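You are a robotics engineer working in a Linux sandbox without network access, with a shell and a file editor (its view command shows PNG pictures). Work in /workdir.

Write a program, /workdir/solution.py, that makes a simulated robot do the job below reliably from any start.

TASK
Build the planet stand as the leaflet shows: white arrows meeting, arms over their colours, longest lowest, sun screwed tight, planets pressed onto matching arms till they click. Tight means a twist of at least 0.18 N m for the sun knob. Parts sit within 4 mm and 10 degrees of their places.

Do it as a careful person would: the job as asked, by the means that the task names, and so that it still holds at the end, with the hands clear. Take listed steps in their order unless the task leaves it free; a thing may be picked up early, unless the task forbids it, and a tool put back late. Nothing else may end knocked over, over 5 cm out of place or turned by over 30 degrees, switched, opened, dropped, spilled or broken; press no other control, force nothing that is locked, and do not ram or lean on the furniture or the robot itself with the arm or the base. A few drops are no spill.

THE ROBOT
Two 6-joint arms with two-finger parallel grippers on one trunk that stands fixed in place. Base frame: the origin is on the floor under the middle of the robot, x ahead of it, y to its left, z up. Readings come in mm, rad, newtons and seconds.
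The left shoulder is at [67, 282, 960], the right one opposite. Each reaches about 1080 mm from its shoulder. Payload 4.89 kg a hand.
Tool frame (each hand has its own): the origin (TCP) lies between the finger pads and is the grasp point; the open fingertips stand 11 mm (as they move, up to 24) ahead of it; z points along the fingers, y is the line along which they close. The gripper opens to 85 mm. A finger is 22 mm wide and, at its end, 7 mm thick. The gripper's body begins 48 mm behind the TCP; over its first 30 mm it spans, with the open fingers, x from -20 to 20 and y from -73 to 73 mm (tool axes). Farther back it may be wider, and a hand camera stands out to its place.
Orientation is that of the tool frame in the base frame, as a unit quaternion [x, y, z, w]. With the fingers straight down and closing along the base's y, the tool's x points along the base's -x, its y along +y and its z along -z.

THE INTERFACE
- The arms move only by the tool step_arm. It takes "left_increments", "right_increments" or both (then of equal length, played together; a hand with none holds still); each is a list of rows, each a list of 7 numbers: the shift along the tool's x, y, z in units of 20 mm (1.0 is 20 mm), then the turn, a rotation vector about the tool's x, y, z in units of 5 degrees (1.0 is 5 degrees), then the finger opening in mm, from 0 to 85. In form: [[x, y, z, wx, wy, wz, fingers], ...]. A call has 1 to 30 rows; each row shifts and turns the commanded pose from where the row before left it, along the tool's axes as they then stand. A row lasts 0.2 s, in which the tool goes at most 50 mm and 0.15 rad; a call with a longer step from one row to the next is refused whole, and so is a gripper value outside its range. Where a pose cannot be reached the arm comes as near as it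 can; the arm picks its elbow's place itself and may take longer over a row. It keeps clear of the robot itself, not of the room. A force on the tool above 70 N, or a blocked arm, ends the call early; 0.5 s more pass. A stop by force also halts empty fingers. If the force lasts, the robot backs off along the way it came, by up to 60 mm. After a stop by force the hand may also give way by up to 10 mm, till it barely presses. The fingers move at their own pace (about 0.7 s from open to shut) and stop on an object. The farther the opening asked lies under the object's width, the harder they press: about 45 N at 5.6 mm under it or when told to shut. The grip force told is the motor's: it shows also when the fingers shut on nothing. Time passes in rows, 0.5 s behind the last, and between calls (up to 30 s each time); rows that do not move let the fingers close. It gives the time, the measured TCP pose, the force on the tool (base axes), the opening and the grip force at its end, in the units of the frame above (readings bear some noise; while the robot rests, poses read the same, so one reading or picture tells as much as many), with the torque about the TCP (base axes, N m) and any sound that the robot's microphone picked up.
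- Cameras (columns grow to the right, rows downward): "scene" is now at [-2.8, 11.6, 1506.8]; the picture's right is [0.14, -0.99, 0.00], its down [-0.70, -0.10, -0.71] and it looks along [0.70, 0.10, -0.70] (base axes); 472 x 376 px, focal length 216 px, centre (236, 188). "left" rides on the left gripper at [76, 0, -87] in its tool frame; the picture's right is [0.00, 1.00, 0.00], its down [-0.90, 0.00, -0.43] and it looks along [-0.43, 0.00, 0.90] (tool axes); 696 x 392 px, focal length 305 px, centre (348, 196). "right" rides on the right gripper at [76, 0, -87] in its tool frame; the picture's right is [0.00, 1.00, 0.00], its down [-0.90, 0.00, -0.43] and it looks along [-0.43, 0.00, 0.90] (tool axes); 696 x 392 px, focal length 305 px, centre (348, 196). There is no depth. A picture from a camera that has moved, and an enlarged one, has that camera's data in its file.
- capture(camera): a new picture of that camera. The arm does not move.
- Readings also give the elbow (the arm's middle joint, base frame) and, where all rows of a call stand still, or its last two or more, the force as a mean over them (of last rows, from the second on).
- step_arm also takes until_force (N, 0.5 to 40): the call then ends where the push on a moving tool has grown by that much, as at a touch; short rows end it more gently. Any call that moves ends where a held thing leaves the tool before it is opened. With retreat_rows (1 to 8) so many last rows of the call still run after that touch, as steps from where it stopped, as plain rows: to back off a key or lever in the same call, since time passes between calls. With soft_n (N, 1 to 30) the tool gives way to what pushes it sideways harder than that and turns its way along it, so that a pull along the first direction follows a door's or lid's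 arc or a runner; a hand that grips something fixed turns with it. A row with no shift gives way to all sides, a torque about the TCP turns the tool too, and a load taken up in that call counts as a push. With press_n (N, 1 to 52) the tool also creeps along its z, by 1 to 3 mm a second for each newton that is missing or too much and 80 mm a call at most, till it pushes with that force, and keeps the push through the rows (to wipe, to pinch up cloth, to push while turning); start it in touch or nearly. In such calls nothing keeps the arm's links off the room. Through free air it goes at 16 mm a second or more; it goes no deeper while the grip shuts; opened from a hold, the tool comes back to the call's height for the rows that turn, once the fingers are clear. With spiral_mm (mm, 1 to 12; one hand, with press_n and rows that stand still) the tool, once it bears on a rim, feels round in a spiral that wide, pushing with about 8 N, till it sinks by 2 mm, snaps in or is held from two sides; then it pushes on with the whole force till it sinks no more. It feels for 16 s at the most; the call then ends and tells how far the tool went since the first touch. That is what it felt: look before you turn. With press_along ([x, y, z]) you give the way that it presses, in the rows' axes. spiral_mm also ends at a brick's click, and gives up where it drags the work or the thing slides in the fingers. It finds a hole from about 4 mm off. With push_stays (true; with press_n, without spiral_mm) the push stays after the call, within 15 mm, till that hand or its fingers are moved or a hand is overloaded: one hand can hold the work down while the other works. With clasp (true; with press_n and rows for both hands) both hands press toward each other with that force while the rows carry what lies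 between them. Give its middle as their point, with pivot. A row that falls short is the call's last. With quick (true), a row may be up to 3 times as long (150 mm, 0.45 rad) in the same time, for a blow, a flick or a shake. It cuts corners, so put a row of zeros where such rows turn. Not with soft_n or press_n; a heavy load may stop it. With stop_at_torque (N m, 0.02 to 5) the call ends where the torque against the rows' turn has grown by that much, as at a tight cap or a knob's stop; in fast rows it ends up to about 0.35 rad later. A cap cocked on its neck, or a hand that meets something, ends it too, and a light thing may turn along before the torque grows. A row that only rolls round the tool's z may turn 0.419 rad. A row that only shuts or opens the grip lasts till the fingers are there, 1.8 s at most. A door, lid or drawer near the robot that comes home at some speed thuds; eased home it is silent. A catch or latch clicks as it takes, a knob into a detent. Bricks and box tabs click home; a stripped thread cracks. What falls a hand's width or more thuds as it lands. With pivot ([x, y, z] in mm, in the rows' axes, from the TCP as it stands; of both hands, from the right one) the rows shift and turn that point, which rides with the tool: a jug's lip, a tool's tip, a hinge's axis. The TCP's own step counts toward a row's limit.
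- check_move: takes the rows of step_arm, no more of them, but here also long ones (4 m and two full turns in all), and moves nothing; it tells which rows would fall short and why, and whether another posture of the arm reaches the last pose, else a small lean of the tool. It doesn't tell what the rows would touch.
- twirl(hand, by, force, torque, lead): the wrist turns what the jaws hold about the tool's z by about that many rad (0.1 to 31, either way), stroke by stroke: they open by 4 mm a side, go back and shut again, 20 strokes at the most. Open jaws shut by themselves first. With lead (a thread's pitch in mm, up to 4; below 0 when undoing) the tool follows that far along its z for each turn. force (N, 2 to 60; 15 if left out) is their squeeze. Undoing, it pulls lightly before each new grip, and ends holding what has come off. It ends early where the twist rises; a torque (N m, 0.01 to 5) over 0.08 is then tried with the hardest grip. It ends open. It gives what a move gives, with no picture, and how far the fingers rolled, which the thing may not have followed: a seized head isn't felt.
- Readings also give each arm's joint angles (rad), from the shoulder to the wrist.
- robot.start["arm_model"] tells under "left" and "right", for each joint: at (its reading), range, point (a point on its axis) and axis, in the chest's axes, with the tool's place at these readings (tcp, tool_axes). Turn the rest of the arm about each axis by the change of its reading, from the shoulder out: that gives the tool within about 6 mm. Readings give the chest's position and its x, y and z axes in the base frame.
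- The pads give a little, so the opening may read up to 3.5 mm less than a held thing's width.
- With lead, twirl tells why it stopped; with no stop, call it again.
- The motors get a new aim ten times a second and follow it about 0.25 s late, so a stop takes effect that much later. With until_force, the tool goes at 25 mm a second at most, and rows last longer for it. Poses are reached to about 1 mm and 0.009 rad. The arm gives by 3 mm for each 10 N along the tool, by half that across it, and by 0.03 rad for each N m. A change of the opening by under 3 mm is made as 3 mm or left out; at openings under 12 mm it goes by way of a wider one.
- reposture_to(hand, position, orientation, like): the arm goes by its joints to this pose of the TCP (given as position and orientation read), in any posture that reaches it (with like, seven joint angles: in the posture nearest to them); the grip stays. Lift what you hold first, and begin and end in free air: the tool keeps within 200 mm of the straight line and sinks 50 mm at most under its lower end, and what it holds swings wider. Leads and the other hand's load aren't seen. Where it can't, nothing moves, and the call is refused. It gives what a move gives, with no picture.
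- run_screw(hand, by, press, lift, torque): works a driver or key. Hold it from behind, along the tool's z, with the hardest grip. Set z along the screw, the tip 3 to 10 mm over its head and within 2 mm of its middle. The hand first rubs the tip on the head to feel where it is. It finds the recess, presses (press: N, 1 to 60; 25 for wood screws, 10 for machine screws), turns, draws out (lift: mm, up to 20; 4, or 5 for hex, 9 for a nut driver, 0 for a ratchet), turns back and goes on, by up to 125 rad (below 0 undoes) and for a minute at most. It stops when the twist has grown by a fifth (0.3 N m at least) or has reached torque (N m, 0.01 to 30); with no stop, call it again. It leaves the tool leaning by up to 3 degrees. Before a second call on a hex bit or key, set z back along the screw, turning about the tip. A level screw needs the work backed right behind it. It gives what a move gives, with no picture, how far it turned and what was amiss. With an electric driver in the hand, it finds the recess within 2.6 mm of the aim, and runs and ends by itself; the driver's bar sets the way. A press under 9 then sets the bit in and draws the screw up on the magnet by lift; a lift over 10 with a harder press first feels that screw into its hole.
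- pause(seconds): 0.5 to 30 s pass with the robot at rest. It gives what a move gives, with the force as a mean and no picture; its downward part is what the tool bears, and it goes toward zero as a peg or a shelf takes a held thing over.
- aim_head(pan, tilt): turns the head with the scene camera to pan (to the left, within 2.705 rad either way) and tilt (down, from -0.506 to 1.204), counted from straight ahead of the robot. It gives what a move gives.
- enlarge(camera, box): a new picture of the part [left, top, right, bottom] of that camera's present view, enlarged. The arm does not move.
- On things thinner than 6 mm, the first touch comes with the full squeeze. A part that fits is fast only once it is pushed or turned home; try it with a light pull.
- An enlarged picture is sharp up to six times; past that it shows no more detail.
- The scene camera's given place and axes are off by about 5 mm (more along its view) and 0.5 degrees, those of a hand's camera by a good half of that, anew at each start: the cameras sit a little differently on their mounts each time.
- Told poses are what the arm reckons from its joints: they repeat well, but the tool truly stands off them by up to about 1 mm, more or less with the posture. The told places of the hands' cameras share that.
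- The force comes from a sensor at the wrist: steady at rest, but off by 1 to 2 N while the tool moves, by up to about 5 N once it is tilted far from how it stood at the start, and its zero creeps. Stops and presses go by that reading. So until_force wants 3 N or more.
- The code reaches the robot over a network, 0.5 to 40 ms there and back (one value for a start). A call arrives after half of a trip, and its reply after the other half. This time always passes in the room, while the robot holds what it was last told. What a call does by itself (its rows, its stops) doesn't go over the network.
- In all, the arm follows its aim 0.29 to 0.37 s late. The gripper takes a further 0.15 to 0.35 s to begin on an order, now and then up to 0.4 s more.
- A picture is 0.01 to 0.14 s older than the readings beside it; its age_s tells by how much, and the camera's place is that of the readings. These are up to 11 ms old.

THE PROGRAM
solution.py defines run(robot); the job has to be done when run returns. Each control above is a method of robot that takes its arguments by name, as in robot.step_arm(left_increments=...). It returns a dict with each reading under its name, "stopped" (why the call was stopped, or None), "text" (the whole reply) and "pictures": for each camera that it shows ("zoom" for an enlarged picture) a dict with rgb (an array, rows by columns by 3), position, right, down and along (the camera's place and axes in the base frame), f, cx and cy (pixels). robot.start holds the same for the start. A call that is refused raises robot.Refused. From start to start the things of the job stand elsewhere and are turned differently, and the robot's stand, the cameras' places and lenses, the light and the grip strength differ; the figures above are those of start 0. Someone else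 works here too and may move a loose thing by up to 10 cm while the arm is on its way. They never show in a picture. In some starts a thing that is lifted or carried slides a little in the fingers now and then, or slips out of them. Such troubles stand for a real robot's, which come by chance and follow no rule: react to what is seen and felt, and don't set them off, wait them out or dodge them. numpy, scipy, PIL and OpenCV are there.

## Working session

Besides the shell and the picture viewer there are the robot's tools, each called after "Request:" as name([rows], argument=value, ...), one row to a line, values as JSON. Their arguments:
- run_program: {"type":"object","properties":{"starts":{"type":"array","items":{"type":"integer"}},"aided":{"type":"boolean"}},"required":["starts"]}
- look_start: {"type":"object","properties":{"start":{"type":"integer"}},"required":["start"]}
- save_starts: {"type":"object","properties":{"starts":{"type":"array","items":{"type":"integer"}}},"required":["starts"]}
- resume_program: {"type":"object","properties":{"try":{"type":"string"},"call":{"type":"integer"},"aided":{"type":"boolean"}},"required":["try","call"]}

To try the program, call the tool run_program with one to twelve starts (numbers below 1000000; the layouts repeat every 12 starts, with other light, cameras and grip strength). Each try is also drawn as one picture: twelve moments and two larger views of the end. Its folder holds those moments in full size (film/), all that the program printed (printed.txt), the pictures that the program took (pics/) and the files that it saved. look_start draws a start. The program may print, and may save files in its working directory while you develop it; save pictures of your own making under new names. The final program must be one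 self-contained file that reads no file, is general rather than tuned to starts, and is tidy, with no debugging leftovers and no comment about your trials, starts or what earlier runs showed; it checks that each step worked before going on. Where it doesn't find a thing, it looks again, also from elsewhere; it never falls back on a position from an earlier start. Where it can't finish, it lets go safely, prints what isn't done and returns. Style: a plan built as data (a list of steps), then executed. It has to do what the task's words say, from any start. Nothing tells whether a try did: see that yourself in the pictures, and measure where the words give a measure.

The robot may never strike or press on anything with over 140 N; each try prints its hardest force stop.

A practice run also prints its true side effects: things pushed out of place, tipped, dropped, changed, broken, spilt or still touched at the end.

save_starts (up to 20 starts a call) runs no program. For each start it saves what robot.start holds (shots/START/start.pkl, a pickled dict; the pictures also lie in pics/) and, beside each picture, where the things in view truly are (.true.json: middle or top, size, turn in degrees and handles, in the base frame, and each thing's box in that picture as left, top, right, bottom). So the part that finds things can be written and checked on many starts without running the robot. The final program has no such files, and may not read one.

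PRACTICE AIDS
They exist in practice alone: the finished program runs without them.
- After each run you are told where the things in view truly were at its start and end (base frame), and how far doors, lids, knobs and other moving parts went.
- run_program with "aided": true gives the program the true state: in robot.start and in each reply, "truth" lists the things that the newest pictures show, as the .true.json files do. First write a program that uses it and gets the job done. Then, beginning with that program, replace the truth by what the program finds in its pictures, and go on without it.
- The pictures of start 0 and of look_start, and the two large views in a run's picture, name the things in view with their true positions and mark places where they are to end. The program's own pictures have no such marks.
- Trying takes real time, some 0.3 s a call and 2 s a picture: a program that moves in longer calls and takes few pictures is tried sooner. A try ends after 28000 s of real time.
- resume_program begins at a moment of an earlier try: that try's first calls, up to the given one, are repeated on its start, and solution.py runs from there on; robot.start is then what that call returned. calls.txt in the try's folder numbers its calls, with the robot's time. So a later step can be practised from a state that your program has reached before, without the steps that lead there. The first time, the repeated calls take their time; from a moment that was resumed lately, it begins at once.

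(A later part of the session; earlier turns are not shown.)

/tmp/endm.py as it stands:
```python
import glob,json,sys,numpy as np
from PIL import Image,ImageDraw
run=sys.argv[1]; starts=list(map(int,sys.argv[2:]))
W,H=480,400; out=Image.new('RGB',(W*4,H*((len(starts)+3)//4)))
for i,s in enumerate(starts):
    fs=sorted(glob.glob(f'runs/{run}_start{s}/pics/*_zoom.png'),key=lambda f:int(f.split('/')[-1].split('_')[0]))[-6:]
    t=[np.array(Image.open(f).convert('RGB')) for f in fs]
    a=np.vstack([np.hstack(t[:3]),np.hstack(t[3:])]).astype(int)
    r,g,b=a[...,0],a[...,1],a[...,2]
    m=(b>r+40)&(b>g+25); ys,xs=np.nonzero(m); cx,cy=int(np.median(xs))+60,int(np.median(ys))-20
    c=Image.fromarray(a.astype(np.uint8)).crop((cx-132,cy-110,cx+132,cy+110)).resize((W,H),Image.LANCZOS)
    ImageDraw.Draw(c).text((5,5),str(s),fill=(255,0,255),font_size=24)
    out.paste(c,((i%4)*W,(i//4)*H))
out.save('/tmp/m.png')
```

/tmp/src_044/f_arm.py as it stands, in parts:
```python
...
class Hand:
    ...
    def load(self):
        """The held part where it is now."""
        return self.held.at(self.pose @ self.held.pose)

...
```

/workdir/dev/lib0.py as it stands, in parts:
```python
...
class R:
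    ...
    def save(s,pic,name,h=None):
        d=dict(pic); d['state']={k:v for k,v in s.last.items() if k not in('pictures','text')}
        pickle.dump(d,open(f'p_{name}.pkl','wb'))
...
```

View /workdir/runs/044_start103/film.png

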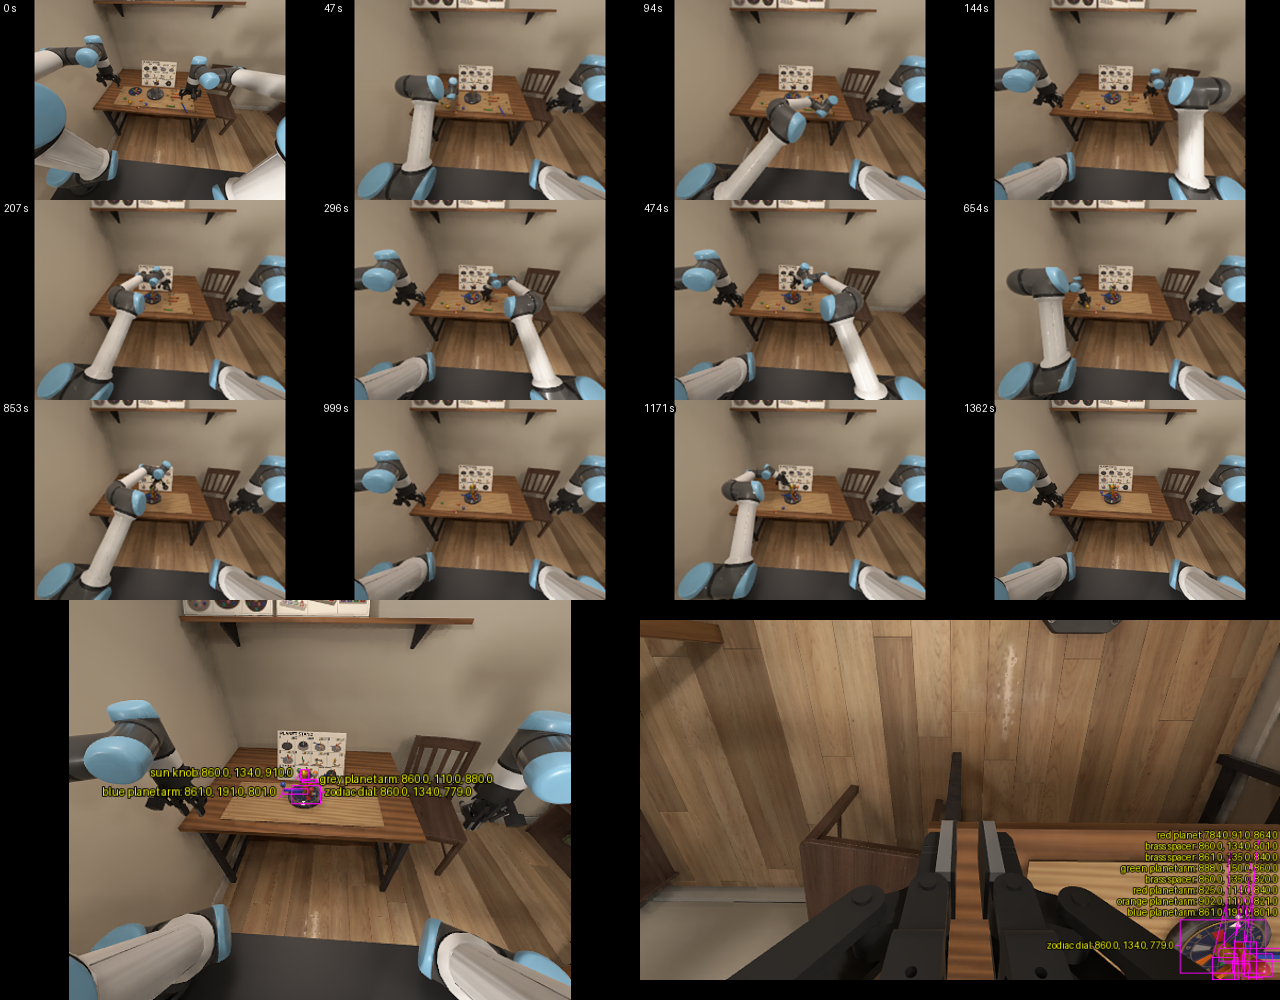

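Request:
run_program(starts=[20108,31209,45310,57411,68512,79613,123714,234815,345916,457017,568118,679219])

```text
start 20108: the program ran to its end; ended at 1270 s after 686 calls; force stops 0; side effects: none; picture: runs/045_start20108/film.png
truly, at the start (base frame, mm): zodiac dial middle [959.0, 362.0, 755.0], turned 81.0 degrees; blue planet arm middle [944.0, -315.0, 761.0], turned -113.0 degrees; brass spacer middle [988.0, -99.0, 754.0], turned 169.0 degrees; orange planet arm middle [932.0, -112.0, 764.0], turned -94.0 degrees; brass spacer middle [910.0, -203.0, 754.0], turned -115.0 degrees; red planet arm middle [806.0, -161.0, 764.0], turned -99.0 degrees; brass spacer middle [744.0, -199.0, 754.0], turned -106.0 degrees; green planet arm middle [727.0, -41.0, 764.0], turned -153.0 degrees; brass spacer middle [699.0, -207.0, 750.0], turned 163.0 degrees; grey planet arm middle [705.0, 133.0, 764.0], turned 156.0 degrees; blue planet middle [842.0, 575.0, 754.0], turned 107.0 degrees; orange planet middle [827.0, 450.0, 766.0], turned 125.0 degrees; red planet middle [663.0, 332.0, 752.0], turned -20.0 degrees; green planet middle [752.0, 328.0, 763.0], turned -103.0 degrees; grey planet middle [955.0, 525.0, 760.0], turned 35.0 degrees; sun knob middle [806.0, 279.0, 768.0], turned -86.0 degrees
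truly, at the end (base frame, mm): zodiac dial middle [909.0, 134.0, 779.0], turned -90.0 degrees; blue planet arm middle [910.0, 191.0, 801.0], turned 90.0 degrees; orange planet arm middle [951.0, 110.0, 820.0], turned -30.0 degrees; red planet arm middle [875.0, 114.0, 840.0], turned -150.0 degrees; green planet arm middle [937.0, 150.0, 860.0], turned 30.0 degrees; grey planet arm middle [909.0, 110.0, 880.0], turned -91.0 degrees; brass spacer middle [910.0, 133.0, 801.0], turned -135.0 degrees; blue planet middle [910.0, 256.0, 828.0], turned -162.0 degrees; red planet middle [833.0, 91.0, 864.0], turned 156.0 degrees; sun knob middle [910.0, 134.0, 910.0], turned 63.0 degrees
grey planet: the fingers met something at the grey planet
The stand is built.

start 31209: the program ran to its end; ended at 1807 s after 983 calls; force stops 0; side effects: planet spacer on the floor; picture: runs/045_start31209/film.png
truly, at the start (base frame, mm): zodiac dial middle [865.0, 216.0, 755.0], turned -175.0 degrees; blue planet arm middle [768.0, -271.0, 764.0], turned -87.0 degrees; brass spacer middle [861.0, -399.0, 754.0], turned -21.0 degrees; orange planet arm middle [882.0, -262.0, 764.0], turned -94.0 degrees; brass spacer middle [717.0, -110.0, 754.0], turned -49.0 degrees; red planet arm middle [825.0, -246.0, 764.0], turned -90.0 degrees; brass spacer middle [661.0, -263.0, 754.0], turned 42.0 degrees; green planet arm middle [684.0, 34.0, 764.0], turned 118.0 degrees; brass spacer middle [686.0, -198.0, 754.0], turned 166.0 degrees; grey planet arm middle [945.0, -416.0, 764.0], turned 101.0 degrees; brass spacer middle [727.0, -394.0, 754.0], turned -176.0 degrees; blue planet middle [741.0, 323.0, 765.0], turned -176.0 degrees; orange planet middle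 [842.0, 370.0, 765.0], turned 105.0 degrees; red planet middle [722.0, 131.0, 761.0], turned 91.0 degrees; green planet middle [997.0, 394.0, 752.0], turned 51.0 degrees; grey planet middle [708.0, 193.0, 760.0], turned 73.0 degrees
truly, at the end (base frame, mm): zodiac dial middle [860.0, -15.0, 779.0], turned -90.0 degrees; blue planet arm middle [860.0, 42.0, 801.0], turned 90.0 degrees; red planet arm middle [825.0, -36.0, 841.0], turned -150.0 degrees; brass spacer middle [192.0, -1424.0, 13.0], turned -7.0 degrees; grey planet arm middle [860.0, -41.0, 880.0], turned -90.0 degrees; blue planet middle [797.0, 196.0, 764.0], turned -68.0 degrees; orange planet middle [714.0, -139.0, 765.0], turned 56.0 degrees; red planet middle [692.0, 315.0, 761.0], turned 31.0 degrees; grey planet middle [708.0, 193.0, 760.0], turned 73.0 degrees; sun knob middle [707.0, 93.0, 774.0], turned 14.0 degrees
orange arm: the orange arm has moved
spacer: the spacer is no longer in the fingers
spacer: the fingers met something at the green planet
spacer: the fingers met something at the green planet
spacer: no grasp takes the spacer to its place
spacer: the spacer has moved
spacer: the spacer has moved
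spacer: the spacer has moved
spacer: the spacer has moved
spacer: the spacer is no longer in the fingers
spacer: the spacer has moved
Not done: spacer, sun, orange planet, green planet, grey planet, red planet, blue planet

start 45310: the program ran to its end; ended at 1334 s after 757 calls; force stops 0; side effects: none; picture: runs/045_start45310/film.png
truly, at the start (base frame, mm): zodiac dial middle [928.0, 218.0, 755.0], turned -113.0 degrees; blue planet arm middle [818.0, -271.0, 764.0], turned -87.0 degrees; brass spacer middle [776.0, -139.0, 754.0], turned 150.0 degrees; orange planet arm middle [932.0, -262.0, 764.0], turned -94.0 degrees; brass spacer middle [934.0, -375.0, 754.0], turned -159.0 degrees; red planet arm middle [826.0, -432.0, 764.0], turned -129.0 degrees; brass spacer middle [997.0, -416.0, 754.0], turned -99.0 degrees; green planet arm middle [693.0, -271.0, 761.0], turned -142.0 degrees; brass spacer middle [914.0, -428.0, 754.0], turned 178.0 degrees; grey planet arm middle [747.0, -73.0, 764.0], turned -36.0 degrees; brass spacer middle [705.0, -387.0, 752.0], turned -165.0 degrees; blue planet middle [962.0, 421.0, 755.0], turned 139.0 degrees; orange planet middle [852.0, 426.0, 756.0], turned 64.0 degrees; red planet middle [737.0, 225.0, 761.0], turned -91.0 degrees; green planet middle [772.0, 381.0, 763.0], turned 77.0 degrees; grey planet middle [788.0, 261.0, 760.0], turned -128.0 degrees
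truly, at the end (base frame, mm): zodiac dial middle [910.0, -16.0, 779.0], turned -90.0 degrees; blue planet arm middle [910.0, 41.0, 801.0], turned 90.0 degrees; red planet arm middle [875.0, -35.0, 840.0], turned -151.0 degrees; grey planet arm middle [910.0, -40.0, 880.0], turned -92.0 degrees; blue planet middle [911.0, 106.0, 828.0], turned 121.0 degrees; sun knob middle [910.0, -16.0, 910.0], turned 30.0 degrees
The stand is built.

start 57411: the program ran to its end; ended at 1261 s after 725 calls; force stops 0; side effects: none; picture: runs/045_start57411/film.png
truly, at the start (base frame, mm): zodiac dial middle [911.0, 283.0, 755.0], turned 81.0 degrees; blue planet arm middle [693.0, -126.0, 764.0], turned -163.0 degrees; brass spacer middle [888.0, -357.0, 754.0], turned -113.0 degrees; orange planet arm middle [882.0, -212.0, 764.0], turned -94.0 degrees; brass spacer middle [801.0, -93.0, 754.0], turned -17.0 degrees; red planet arm middle [809.0, -242.0, 764.0], turned 89.0 degrees; brass spacer middle [718.0, -261.0, 754.0], turned -30.0 degrees; green planet arm middle [685.0, 78.0, 764.0], turned 128.0 degrees; brass spacer middle [673.0, -234.0, 754.0], turned 69.0 degrees; grey planet arm middle [932.0, -151.0, 764.0], turned -96.0 degrees; brass spacer middle [654.0, -37.0, 751.0], turned 27.0 degrees; blue planet middle [691.0, 437.0, 765.0], turned 36.0 degrees; orange planet middle [962.0, 441.0, 765.0], turned 25.0 degrees; red planet middle [775.0, 529.0, 752.0], turned -108.0 degrees; green planet middle [600.0, 408.0, 752.0], turned -21.0 degrees; grey planet middle [862.0, 426.0, 760.0], turned 77.0 degrees
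truly, at the end (base frame, mm): zodiac dial middle [859.0, 34.0, 779.0], turned -90.0 degrees; blue planet arm middle [860.0, 91.0, 801.0], turned 90.0 degrees; red planet arm middle [825.0, 14.0, 840.0], turned -151.0 degrees; green planet arm middle [888.0, 49.0, 860.0], turned 29.0 degrees; grey planet arm middle [859.0, 9.0, 880.0], turned -91.0 degrees; blue planet middle [861.0, 155.0, 828.0], turned 175.0 degrees; red planet middle [783.0, -9.0, 864.0], turned 92.0 degrees; sun knob middle [860.0, 34.0, 910.0], turned 78.0 degrees
spacer: the spacer is no longer in the fingers
spacer: the spacer is no longer in the fingers
The stand is built.

start 68512: the program ran to its end; ended at 1345 s after 809 calls; force stops 0; side effects: none; picture: runs/045_start68512/film.png
truly, at the start (base frame, mm): zodiac dial middle [890.0, 330.0, 755.0], turned -65.0 degrees; blue planet arm middle [689.0, -156.0, 764.0], turned 45.0 degrees; brass spacer middle [946.0, -178.0, 754.0], turned -38.0 degrees; orange planet arm middle [882.0, -162.0, 764.0], turned -94.0 degrees; brass spacer middle [859.0, -268.0, 754.0], turned 58.0 degrees; red planet arm middle [825.0, -146.0, 764.0], turned -90.0 degrees; green planet arm middle [693.0, 115.0, 764.0], turned -72.0 degrees; brass spacer middle [780.0, -87.0, 754.0], turned -90.0 degrees; grey planet arm middle [717.0, -11.0, 764.0], turned 94.0 degrees; blue planet middle [692.0, 497.0, 765.0], turned 76.0 degrees; orange planet middle [924.0, 476.0, 766.0], turned -85.0 degrees; red planet middle [635.0, 285.0, 752.0], turned -173.0 degrees; green planet middle [631.0, 444.0, 753.0], turned -145.0 degrees; grey planet middle [883.0, 470.0, 764.0], turned -90.0 degrees; sun knob middle [669.0, 349.0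, 768.0], turned 77.0 degrees; planet stand board middle [820.0, 85.0, 747.0], turned -90.0 degrees
truly, at the end (base frame, mm): zodiac dial middle [860.0, 84.0, 779.0], turned -91.0 degrees; blue planet arm middle [861.0, 141.0, 801.0], turned 89.0 degrees; orange planet arm middle [902.0, 59.0, 820.0], turned -31.0 degrees; red planet arm middle [825.0, 65.0, 840.0], turned -151.0 degrees; brass spacer middle [861.0, 84.0, 801.0], turned -65.0 degrees; green planet arm middle [889.0, 99.0, 860.0], turned 28.0 degrees; brass spacer middle [861.0, 84.0, 841.0], turned 180.0 degrees; grey planet arm middle [860.0, 60.0, 880.0], turned -92.0 degrees; brass spacer middle [860.0, 84.0, 821.0], turned -11.0 degrees; blue planet middle [862.0, 206.0, 828.0], turned 120.0 degrees; red planet middle [784.0, 42.0, 864.0], turned -128.0 degrees; sun knob middle [861.0, 84.0, 910.0], turned 74.0 degrees
blue arm: the blue arm is no longer in the fingers
spacer: the spacer is no longer in the fingers
grey arm: the grey arm is no longer in the fingers
orange planet: the orange planet is no longer in the fingers
The stand is built.

start 79613: the program ran to its end; ended at 1173 s after 665 calls; force stops 0; side effects: none; picture: runs/045_start79613/film.png
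truly, at the start (base frame, mm): zodiac dial middle [851.0, 271.0, 755.0], turned -172.0 degrees; blue planet arm middle [766.0, -169.0, 764.0], turned 95.0 degrees; brass spacer middle [863.0, -109.0, 754.0], turned -150.0 degrees; orange planet arm middle [690.0, -203.0, 764.0], turned 62.0 degrees; brass spacer middle [935.0, -275.0, 754.0], turned 81.0 degrees; red planet arm middle [825.0, -196.0, 764.0], turned -90.0 degrees; brass spacer middle [984.0, -340.0, 752.0], turned -101.0 degrees; green planet arm middle [640.0, -325.0, 761.0], turned -157.0 degrees; brass spacer middle [721.0, -292.0, 754.0], turned -104.0 degrees; grey planet arm middle [812.0, -304.0, 764.0], turned 170.0 degrees; brass spacer middle [649.0, -92.0, 750.0], turned -92.0 degrees; orange planet middle [846.0, 507.0, 757.0], turned 94.0 degrees; red planet middle [673.0, 299.0, 761.0], turned 7.0 degrees; green planet middle [719.0, 367.0, 763.0], turned 175.0 degrees; sun knob middle [719.0, 159.0, 768.0], turned -159.0 degrees; planet stand board middle [820.0, 35.0, 747.0], turned -90.0 degrees
truly, at the end (base frame, mm): zodiac dial middle [860.0, 34.0, 779.0], turned -90.0 degrees; blue planet arm middle [860.0, 92.0, 801.0], turned 90.0 degrees; red planet arm middle [825.0, 15.0, 840.0], turned -150.0 degrees; grey planet arm middle [859.0, 10.0, 880.0], turned -91.0 degrees; blue planet middle [860.0, 156.0, 828.0], turned 104.0 degrees; sun knob middle [860.0, 34.0, 910.0], turned 43.0 degrees
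The stand is built.

start 123714: the program ran to its end; ended at 1238 s after 722 calls; force stops 0; side effects: none; picture: runs/045_start123714/film.png
truly, at the start (base frame, mm): zodiac dial middle [886.0, 298.0, 755.0], turned 4.0 degrees; blue planet arm middle [767.0, -167.0, 764.0], turned 99.0 degrees; brass spacer middle [726.0, -48.0, 754.0], turned 40.0 degrees; orange planet arm middle [854.0, -94.0, 764.0], turned -53.0 degrees; brass spacer middle [902.0, -208.0, 754.0], turned -50.0 degrees; red planet arm middle [656.0, 39.0, 764.0], turned -171.0 degrees; brass spacer middle [874.0, -271.0, 754.0], turned -107.0 degrees; green planet arm middle [804.0, -322.0, 764.0], turned -59.0 degrees; brass spacer middle [646.0, -34.0, 745.0], turned 12.0 degrees; grey planet arm middle [944.0, -130.0, 764.0], turned -92.0 degrees; brass spacer middle [703.0, -156.0, 754.0], turned -96.0 degrees; blue planet middle [665.0, 415.0, 765.0], turned 43.0 degrees; red planet middle [685.0, 209.0, 761.0], turned 104.0 degrees; green planet middle [790.0, 522.0, 752.0], turned 107.0 degrees; grey planet middle [711.0, 300.0, 760.0], turned 169.0 degrees; sun knob middle [727.0, 483.0, 768.0], turned 177.0 degrees
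truly, at the end (base frame, mm): zodiac dial middle [861.0, 84.0, 779.0], turned -89.0 degrees; blue planet arm middle [861.0, 141.0, 801.0], turned 90.0 degrees; red planet arm middle [825.0, 64.0, 840.0], turned -151.0 degrees; grey planet arm middle [860.0, 60.0, 880.0], turned -91.0 degrees; blue planet middle [861.0, 206.0, 828.0], turned -158.0 degrees; red planet middle [784.0, 41.0, 864.0], turned 167.0 degrees; sun knob middle [860.0, 84.0, 910.0], turned 62.0 degrees
spacer: the spacer is no longer in the fingers
The stand is built.

start 234815: the program ran to its end; ended at 1186 s after 707 calls; force stops 0; side effects: none; picture: runs/045_start234815/film.png
truly, at the start (base frame, mm): zodiac dial middle [876.0, 399.0, 755.0], turned -8.0 degrees; blue planet arm middle [683.0, 112.0, 764.0], turned 136.0 degrees; brass spacer middle [896.0, -228.0, 754.0], turned -80.0 degrees; orange planet arm middle [882.0, -112.0, 764.0], turned -94.0 degrees; brass spacer middle [890.0, -296.0, 750.0], turned -31.0 degrees; red planet arm middle [784.0, -211.0, 764.0], turned 10.0 degrees; brass spacer middle [662.0, -179.0, 754.0], turned 98.0 degrees; green planet arm middle [894.0, -1.0, 764.0], turned 5.0 degrees; brass spacer middle [761.0, -74.0, 754.0], turned 0.0 degrees; grey planet arm middle [695.0, -79.0, 764.0], turned 145.0 degrees; brass spacer middle [668.0, -291.0, 751.0], turned -177.0 degrees; blue planet middle [733.0, 285.0, 765.0], turned -31.0 degrees; red planet middle [748.0, 511.0, 761.0], turned -49.0 degrees; grey planet middle [883.0, 520.0, 764.0], turned -90.0 degrees; sun knob middle [639.0, 416.0, 760.0], turned -139.0 degrees; planet stand board middle [820.0, 135.0, 747.0], turned -90.0 degrees
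truly, at the end (base frame, mm): zodiac dial middle [860.0, 133.0, 779.0], turned -91.0 degrees; blue planet arm middle [860.0, 191.0, 801.0], turned 90.0 degrees; brass spacer middle [860.0, 134.0, 840.0], turned -19.0 degrees; orange planet arm middle [901.0, 109.0, 821.0], turned -30.0 degrees; red planet arm middle [824.0, 114.0, 840.0], turned -151.0 degrees; brass spacer middle [859.0, 134.0, 821.0], turned 154.0 degrees; green planet arm middle [888.0, 150.0, 860.0], turned 29.0 degrees; brass spacer middle [860.0, 133.0, 801.0], turned -17.0 degrees; blue planet middle [860.0, 255.0, 828.0], turned -174.0 degrees; red planet middle [783.0, 91.0, 864.0], turned 150.0 degrees; sun knob middle [860.0, 134.0, 910.0], turned 23.0 degrees
The stand is built.

start 345916: the program ran to its end; ended at 1283 s after 755 calls; force stops 0; side effects: none; picture: runs/045_start345916/film.png
truly, at the start (base frame, mm): zodiac dial middle [890.0, 330.0, 755.0], turned -65.0 degrees; blue planet arm middle [689.0, -156.0, 764.0], turned 45.0 degrees; brass spacer middle [946.0, -178.0, 754.0], turned -38.0 degrees; orange planet arm middle [882.0, -162.0, 764.0], turned -94.0 degrees; brass spacer middle [859.0, -268.0, 754.0], turned 58.0 degrees; red planet arm middle [825.0, -146.0, 764.0], turned -90.0 degrees; brass spacer middle [787.0, -297.0, 754.0], turned -93.0 degrees; green planet arm middle [693.0, 115.0, 764.0], turned -72.0 degrees; brass spacer middle [780.0, -87.0, 754.0], turned -90.0 degrees; grey planet arm middle [717.0, -11.0, 764.0], turned 94.0 degrees; brass spacer middle [835.0, -329.0, 754.0], turned -56.0 degrees; blue planet middle [692.0, 497.0, 765.0], turned 76.0 degrees; orange planet middle [924.0, 476.0, 766.0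], turned -85.0 degrees; red planet middle [635.0, 285.0, 752.0], turned -173.0 degrees; green planet middle [631.0, 444.0, 753.0], turned -145.0 degrees; grey planet middle [883.0, 470.0, 764.0], turned -90.0 degrees
truly, at the end (base frame, mm): zodiac dial middle [860.0, 84.0, 779.0], turned -90.0 degrees; blue planet arm middle [860.0, 141.0, 801.0], turned 90.0 degrees; red planet arm middle [825.0, 64.0, 840.0], turned -150.0 degrees; grey planet arm middle [860.0, 60.0, 880.0], turned -90.0 degrees; blue planet middle [860.0, 206.0, 828.0], turned 149.0 degrees; red planet middle [784.0, 41.0, 864.0], turned -131.0 degrees; sun knob middle [860.0, 84.0, 910.0], turned 38.0 degrees
spacer: the spacer is no longer in the fingers
spacer: the spacer has moved
sun: the sun is no longer in the fingers
The stand is built.

start 457017: the program ran to its end; ended at 1412 s after 857 calls; force stops 0; side effects: none; picture: runs/045_start457017/film.png
truly, at the start (base frame, mm): zodiac dial middle [865.0, 216.0, 755.0], turned -175.0 degrees; blue planet arm middle [768.0, -271.0, 764.0], turned -87.0 degrees; brass spacer middle [861.0, -399.0, 754.0], turned -21.0 degrees; orange planet arm middle [882.0, -262.0, 764.0], turned -94.0 degrees; brass spacer middle [717.0, -110.0, 754.0], turned -49.0 degrees; red planet arm middle [825.0, -246.0, 764.0], turned -90.0 degrees; brass spacer middle [661.0, -263.0, 754.0], turned 42.0 degrees; green planet arm middle [684.0, 34.0, 764.0], turned 118.0 degrees; brass spacer middle [686.0, -198.0, 754.0], turned 166.0 degrees; grey planet arm middle [945.0, -416.0, 764.0], turned 101.0 degrees; brass spacer middle [727.0, -394.0, 754.0], turned -176.0 degrees; blue planet middle [741.0, 323.0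, 765.0], turned -176.0 degrees; orange planet middle [842.0, 370.0, 765.0], turned 105.0 degrees; red planet middle [722.0, 131.0, 761.0], turned 91.0 degrees; green planet middle [997.0, 394.0, 752.0], turned 51.0 degrees; grey planet middle [708.0, 193.0, 760.0], turned 73.0 degrees
truly, at the end (base frame, mm): zodiac dial middle [860.0, -16.0, 779.0], turned -90.0 degrees; blue planet arm middle [860.0, 41.0, 801.0], turned 90.0 degrees; red planet arm middle [825.0, -36.0, 840.0], turned -150.0 degrees; blue planet middle [861.0, 106.0, 828.0], turned 105.0 degrees; sun knob middle [860.0, -16.0, 910.0], turned 130.0 degrees
spacer: the spacer binds
spacer: the spacer is no longer in the fingers
green planet: the green planet is no longer in the fingers
The stand is built.

start 568118: the program ran to its end; ended at 1297 s after 746 calls; force stops 0; side effects: none; picture: runs/045_start568118/film.png
truly, at the start (base frame, mm): zodiac dial middle [871.0, 211.0, 755.0], turned 171.0 degrees; blue planet arm middle [703.0, -44.0, 764.0], turned 64.0 degrees; brass spacer middle [722.0, -352.0, 754.0], turned -3.0 degrees; orange planet arm middle [882.0, -262.0, 764.0], turned -94.0 degrees; brass spacer middle [914.0, -401.0, 754.0], turned -135.0 degrees; red planet arm middle [793.0, -245.0, 764.0], turned 118.0 degrees; brass spacer middle [668.0, -371.0, 754.0], turned -173.0 degrees; green planet arm middle [672.0, -254.0, 764.0], turned -106.0 degrees; brass spacer middle [824.0, -443.0, 750.0], turned 108.0 degrees; grey planet arm middle [944.0, -230.0, 764.0], turned -92.0 degrees; brass spacer middle [834.0, -345.0, 754.0], turned 155.0 degrees; blue planet middle [731.0, 427.0, 754.0], turned 111.0 degrees; orange planet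 middle [874.0, 415.0, 757.0], turned 62.0 degrees; red planet middle [730.0, 328.0, 761.0], turned 14.0 degrees; green planet middle [669.0, 294.0, 763.0], turned 106.0 degrees; grey planet middle [703.0, 151.0, 760.0], turned 151.0 degrees
truly, at the end (base frame, mm): zodiac dial middle [860.0, -17.0, 779.0], turned -90.0 degrees; blue planet arm middle [860.0, 41.0, 801.0], turned 90.0 degrees; orange planet arm middle [901.0, -41.0, 820.0], turned -31.0 degrees; red planet arm middle [825.0, -35.0, 840.0], turned -151.0 degrees; green planet arm middle [888.0, -1.0, 860.0], turned 28.0 degrees; grey planet arm middle [859.0, -41.0, 880.0], turned -92.0 degrees; blue planet middle [860.0, 105.0, 828.0], turned 176.0 degrees; red planet middle [783.0, -58.0, 864.0], turned 168.0 degrees; sun knob middle [860.0, -16.0, 910.0], turned 72.0 degrees
orange planet: the orange planet is no longer in the fingers
The stand is built.

start 679219: the program ran to its end; ended at 1181 s after 711 calls; force stops 0; side effects: none; picture: runs/045_start679219/film.png
truly, at the start (base frame, mm): zodiac dial middle [890.0, 380.0, 755.0], turned -65.0 degrees; blue planet arm middle [685.0, -181.0, 764.0], turned -161.0 degrees; brass spacer middle [778.0, -63.0, 754.0], turned 15.0 degrees; orange planet arm middle [882.0, -112.0, 764.0], turned -94.0 degrees; brass spacer middle [850.0, -10.0, 754.0], turned 140.0 degrees; red planet arm middle [825.0, -96.0, 764.0], turned -90.0 degrees; brass spacer middle [714.0, -261.0, 754.0], turned -134.0 degrees; green planet arm middle [688.0, -43.0, 764.0], turned -94.0 degrees; brass spacer middle [659.0, -295.0, 750.0], turned -50.0 degrees; grey planet arm middle [944.0, -80.0, 764.0], turned -92.0 degrees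; brass spacer middle [812.0, -247.0, 754.0], turned -144.0 degrees; blue planet middle [681.0, 211.0, 765.0], turned -44.0 degrees; orange planet middle [735.0, 274.0, 765.0], turned 98.0 degrees; red planet middle [644.0, 289.0, 752.0], turned -140.0 degrees; green planet middle [749.0, 454.0, 763.0], turned -99.0 degrees; grey planet middle [872.0, 543.0, 760.0], turned 56.0 degrees
truly, at the end (base frame, mm): zodiac dial middle [860.0, 134.0, 779.0], turned -90.0 degrees; blue planet arm middle [860.0, 191.0, 801.0], turned 90.0 degrees; orange planet arm middle [902.0, 109.0, 820.0], turned -30.0 degrees; red planet arm middle [825.0, 114.0, 840.0], turned -151.0 degrees; brass spacer middle [861.0, 134.0, 840.0], turned 76.0 degrees; green planet arm middle [888.0, 150.0, 860.0], turned 29.0 degrees; brass spacer middle [860.0, 134.0, 820.0], turned 107.0 degrees; grey planet arm middle [860.0, 110.0, 880.0], turned -91.0 degrees; brass spacer middle [860.0, 133.0, 801.0], turned -146.0 degrees; blue planet middle [860.0, 255.0, 828.0], turned 155.0 degrees; red planet middle [784.0, 91.0, 864.0], turned 150.0 degrees; green planet middle [923.0, 169.0, 885.0], turned 103.0 degrees; sun knob middle [860.0, 134.0, 910.0], turned 37.0 degrees
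green arm: the green arm is no longer in the fingers
The stand is built.
```

```bash
cd /workdir && python3 /tmp/endm.py 045 20108 31209 45310 57411 68512 79613 123714 234815 345916 457017 568118 679219; ls runs/045_start31209/pics | wc -l; ls runs/045_start31209/pics | grep png | tr '\n' ' '
```

```text
912
000_left.png 000_right.png 000_scene.png 003_zoom.png 004_zoom.png 008_zoom.png 009_zoom.png 011_zoom.png 012_zoom.png 013_zoom.png 014_zoom.png 015_zoom.png 016_zoom.png 019_right.png 020_zoom.png 021_zoom.png 025_zoom.png 026_zoom.png 027_zoom.png 028_zoom.png 029_zoom.png 030_zoom.png 033_left.png 034_zoom.png 037_zoom.png 038_left.png 044_zoom.png 045_left.png 050_zoom.png 052_zoom.png 053_zoom.png 054_left.png 064_zoom.png 065_left.png 075_right.png 076_zoom.png 079_zoom.png 080_right.png 086_zoom.png 087_right.png 091_zoom.png 093_zoom.png 094_zoom.png 095_right.png 1000_zoom.png 1002_zoom.png 1003_zoom.png 1004_zoom.png 1005_zoom.png 1006_zoom.png 1007_zoom.png 1008_zoom.png 1009_zoom.png 1010_zoom.png 1011_zoom.png 1012_zoom.png 1013_zoom.png 1014_zoom.png 1015_zoom.png 1016_zoom.png 1017_zoom.png 1018_zoom.png 1019_zoom.png 1022_right.png 1024_right.png 1026_right.png 1027_zoom.png 1029_right.png 1030_zoom.png 1032_right.png 1033_zoom.png 1037_zoom.png 1041_zoom.png 1042_zoom.png 1043_zoom.png 1044_zoom.png 1045_zoom.png 1046_zoom.png 108_right.png 109_zoom.png 111_zoom.png 117_zoom.png 121_zoom.png 123_zoom.png 124_zoom.png 133_right.png 134_zoom.png 138_zoom.png 139_right.png 145_right.png 146_zoom.png 147_zoom.png 149_right.png 150_zoom.png 153_zoom.png 154_right.png 160_zoom.png 161_right.png 164_zoom.png 166_zoom.png 167_zoom.png 168_right.png 179_right.png 180_zoom.png 183_zoom.png 188_zoom.png 190_zoom.png 192_zoom.png 193_zoom.png 205_right.png 206_zoom.png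 209_zoom.png 210_right.png 216_zoom.png 217_right.png 220_zoom.png 222_zoom.png 224_zoom.png 225_right.png 236_right.png 237_zoom.png 240_zoom.png 245_zoom.png 247_zoom.png 249_zoom.png 250_zoom.png 262_left.png 263_zoom.png 268_zoom.png 269_right.png 274_zoom.png 275_right.png 277_zoom.png 280_zoom.png 281_zoom.png 282_right.png 290_right.png 291_zoom.png 293_zoom.png 299_zoom.png 301_zoom.png 303_zoom.png 304_zoom.png 315_right.png 316_zoom.png 318_zoom.png 319_right.png 324_zoom.png 325_right.png 329_zoom.png 331_zoom.png 333_zoom.png 334_right.png 344_right.png 345_zoom.png 347_zoom.png 353_zoom.png 356_zoom.png 364_right.png 365_zoom.png 366_zoom.png 369_zoom.png 371_zoom.png 372_zoom.png 373_zoom.png 374_zoom.png 375_zoom.png 376_zoom.png 378_left.png 379_zoom.png 381_left.png 382_zoom.png 385_left.png 386_zoom.png 388_left.png 389_zoom.png 391_zoom.png 401_right.png 402_zoom.png 403_zoom.png 409_left.png 410_zoom.png 412_left.png 413_zoom.png 416_left.png 417_zoom.png 419_zoom.png 428_right.png 429_zoom.png 430_zoom.png 435_left.png 436_zoom.png 438_left.png 439_zoom.png 441_left.png 442_zoom.png 445_left.png 446_zoom.png 448_zoom.png 454_zoom.png 463_left.png 464_zoom.png 466_left.png 467_zoom.png 469_zoom.png 470_zoom.png 471_zoom.png 472_zoom.png 473_zoom.png 474_zoom.png 477_left.png 478_zoom.png 480_left.png 481_zoom.png 484_left.png 485_zoom.png 487_left.png 488_zoom.png 490_zoom.png 495_zoom.png 504_left.png 505_zoom.png 507_left.png 508_zoom.png 510_zoom.png 511_zoom.png 512_zoom.png 513_zoom.png 514_zoom.png 515_zoom.png 518_left.png 519_zoom.png 521_left.png 522_zoom.png 524_left.png 525_zoom.png 527_left.png 528_zoom.png 532_zoom.png 537_zoom.png 545_left.png 546_zoom.png 548_left.png 549_zoom.png 552_left.png 553_zoom.png 555_left.png 556_zoom.png 558_zoom.png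 563_zoom.png 570_left.png 571_zoom.png 573_left.png 574_zoom.png 576_zoom.png 577_zoom.png 578_zoom.png 579_zoom.png 580_zoom.png 581_zoom.png 582_zoom.png 583_zoom.png 584_zoom.png 585_zoom.png 586_zoom.png 587_zoom.png 590_right.png 595_left.png 596_zoom.png 598_left.png 599_zoom.png 601_left.png 602_zoom.png 604_left.png 605_zoom.png 609_zoom.png 614_zoom.png 623_left.png 624_zoom.png 626_left.png 627_zoom.png 629_zoom.png 630_zoom.png 631_zoom.png 632_zoom.png 633_zoom.png 634_zoom.png 636_left.png 637_zoom.png 639_left.png 640_zoom.png 642_left.png 643_zoom.png 646_left.png 647_zoom.png 649_zoom.png 654_zoom.png 665_right.png 666_zoom.png 667_zoom.png 672_left.png 673_zoom.png 675_left.png 676_zoom.png 678_left.png 679_zoom.png 681_left.png 682_zoom.png 684_zoom.png 689_zoom.png 696_left.png 697_zoom.png 699_left.png 700_zoom.png 703_left.png 704_zoom.png 706_left.png 707_zoom.png 709_zoom.png 714_zoom.png 721_left.png 722_zoom.png 724_left.png 725_zoom.png 727_left.png 728_zoom.png 730_left.png 731_zoom.png 734_zoom.png 739_zoom.png 746_left.png 747_zoom.png 749_left.png 750_zoom.png 752_left.png 753_zoom.png 755_zoom.png 756_zoom.png 757_zoom.png 758_zoom.png 759_zoom.png 760_zoom.png 762_left.png 763_zoom.png 765_left.png 766_zoom.png 768_left.png 769_zoom.png 772_left.png 773_zoom.png 775_zoom.png 780_zoom.png 788_left.png 789_zoom.png 791_left.png 792_zoom.png 794_left.png 795_zoom.png 798_zoom.png 804_right.png 805_zoom.png 806_zoom.png 811_left.png 812_zoom.png 814_left.png 815_zoom.png 817_left.png 818_zoom.png 821_zoom.png 827_right.png 828_zoom.png 829_zoom.png 835_left.png 836_zoom.png 838_left.png 839_zoom.png 841_left.png 842_zoom.png 844_zoom.png 851_right.png 852_zoom.png 853_zoom.png 858_left.png 859_zoom.png 861_left.png 862_zoom.png 864_left.png 865_zoom.png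 868_zoom.png 873_right.png 874_zoom.png 875_zoom.png 881_left.png 882_zoom.png 884_left.png 885_zoom.png 887_left.png 888_zoom.png 891_zoom.png 892_zoom.png 893_zoom.png 894_zoom.png 895_zoom.png 896_zoom.png 898_right.png 899_zoom.png 901_right.png 902_zoom.png 904_right.png 905_zoom.png 907_zoom.png 908_zoom.png 909_zoom.png 910_zoom.png 911_zoom.png 912_zoom.png 915_left.png 916_zoom.png 919_left.png 920_zoom.png 922_zoom.png 928_zoom.png 936_left.png 937_zoom.png 939_left.png 940_zoom.png 942_zoom.png 943_zoom.png 944_zoom.png 945_zoom.png 946_zoom.png 947_zoom.png 948_zoom.png 949_zoom.png 950_zoom.png 951_zoom.png 952_zoom.png 953_zoom.png 956_right.png 961_left.png 962_zoom.png 964_left.png 965_zoom.png 968_left.png 969_zoom.png 973_right.png 975_right.png 976_zoom.png 978_right.png 979_zoom.png 981_right.png 982_zoom.png 984_zoom.png 996_right.png 997_zoom.png 998_zoom.png 
```

View /tmp/m.png

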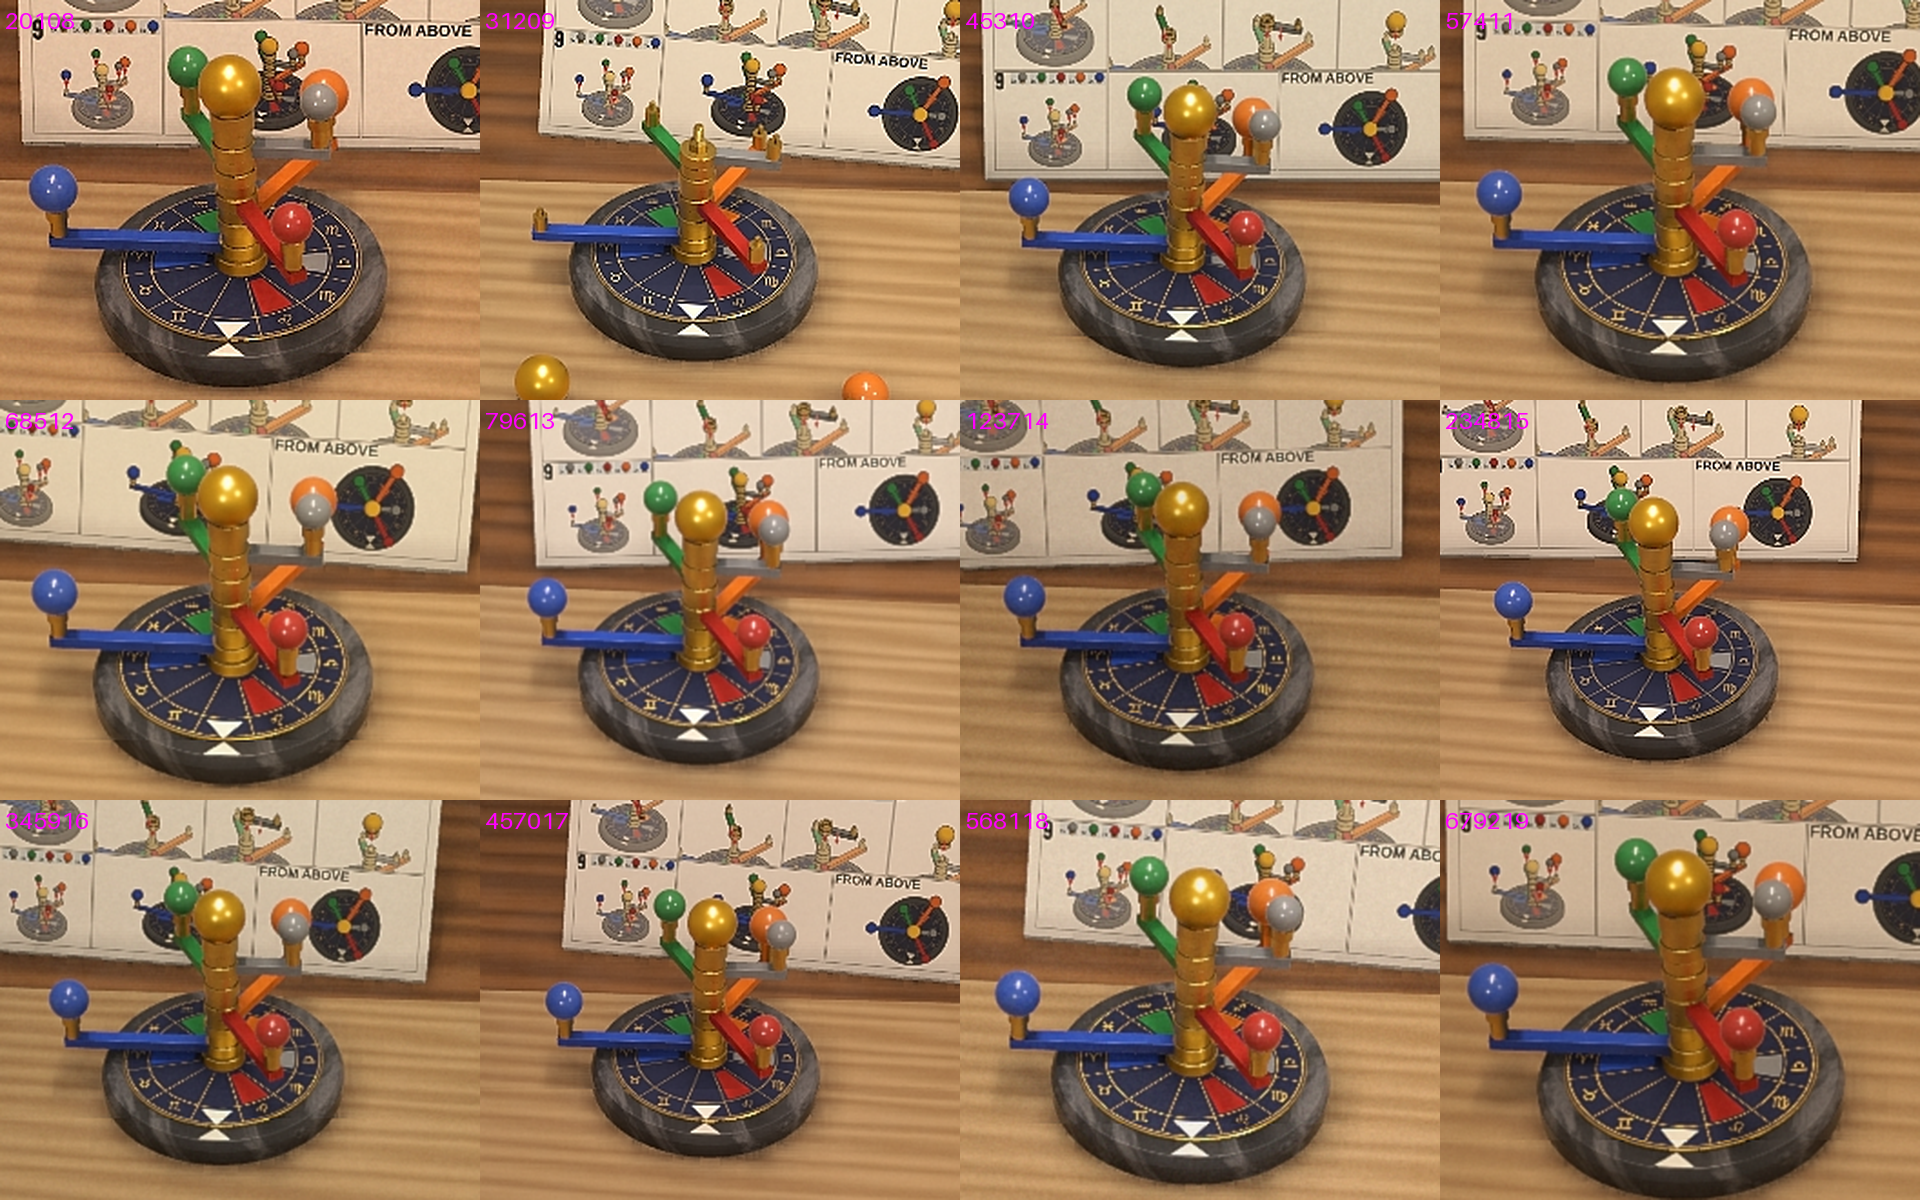

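```bash
cd /workdir && python3 - <<'EOF'
from PIL import Image,ImageDraw
import numpy as np,json
d='runs/045_start31209/pics/'
out=Image.new('RGB',(1800,1250))
t=[np.array(Image.open(d+f'{k}_zoom.png').convert('RGB')) for k in range(371,377)]
a=Image.fromarray(np.vstack([np.hstack(t[:3]),np.hstack(t[3:])])).crop((0,200,1416,752)); out.paste(a,(0,0))
for i,n in enumerate(['344_right','347_zoom','353_zoom','356_zoom','364_right','379_zoom','382_zoom','386_zoom','410_zoom','413_zoom','436_zoom','439_zoom']):
    im=Image.open(d+n+'.png').convert('RGB').resize((450,230)); ImageDraw.Draw(im).text((4,4),n+' '+str(np.round(json.load(open(d+n+'.json'))['position'])),fill=(255,0,255),font_size=18)
    out.paste(im,((i%4)*450,556+(i//4)*231))
out.save('/tmp/m.png')
EOF
sed -n 318,345p runs/045_start31209/calls.txt | tr '\n' ';'
```

```text
318 497.5 s step_arm;319 498.7 s step_arm;320 500.0 s step_arm;321 501.3 s step_arm;322 503.5 s step_arm;323 505.4 s step_arm;324 507.1 s step_arm;325 507.1 s capture;326 507.3 s enlarge;327 507.3 s enlarge;328 508.9 s step_arm;329 508.9 s enlarge;330 515.2 s step_arm;331 515.2 s enlarge;332 515.3 s enlarge;333 515.3 s enlarge;334 515.3 s enlarge;335 515.3 s enlarge;336 515.4 s enlarge;337 522.3 s step_arm;338 522.3 s capture;339 524.5 s enlarge;340 531.4 s step_arm;341 531.4 s capture;342 533.2 s enlarge;343 539.8 s step_arm;344 539.8 s capture;345 541.3 s enlarge;
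```

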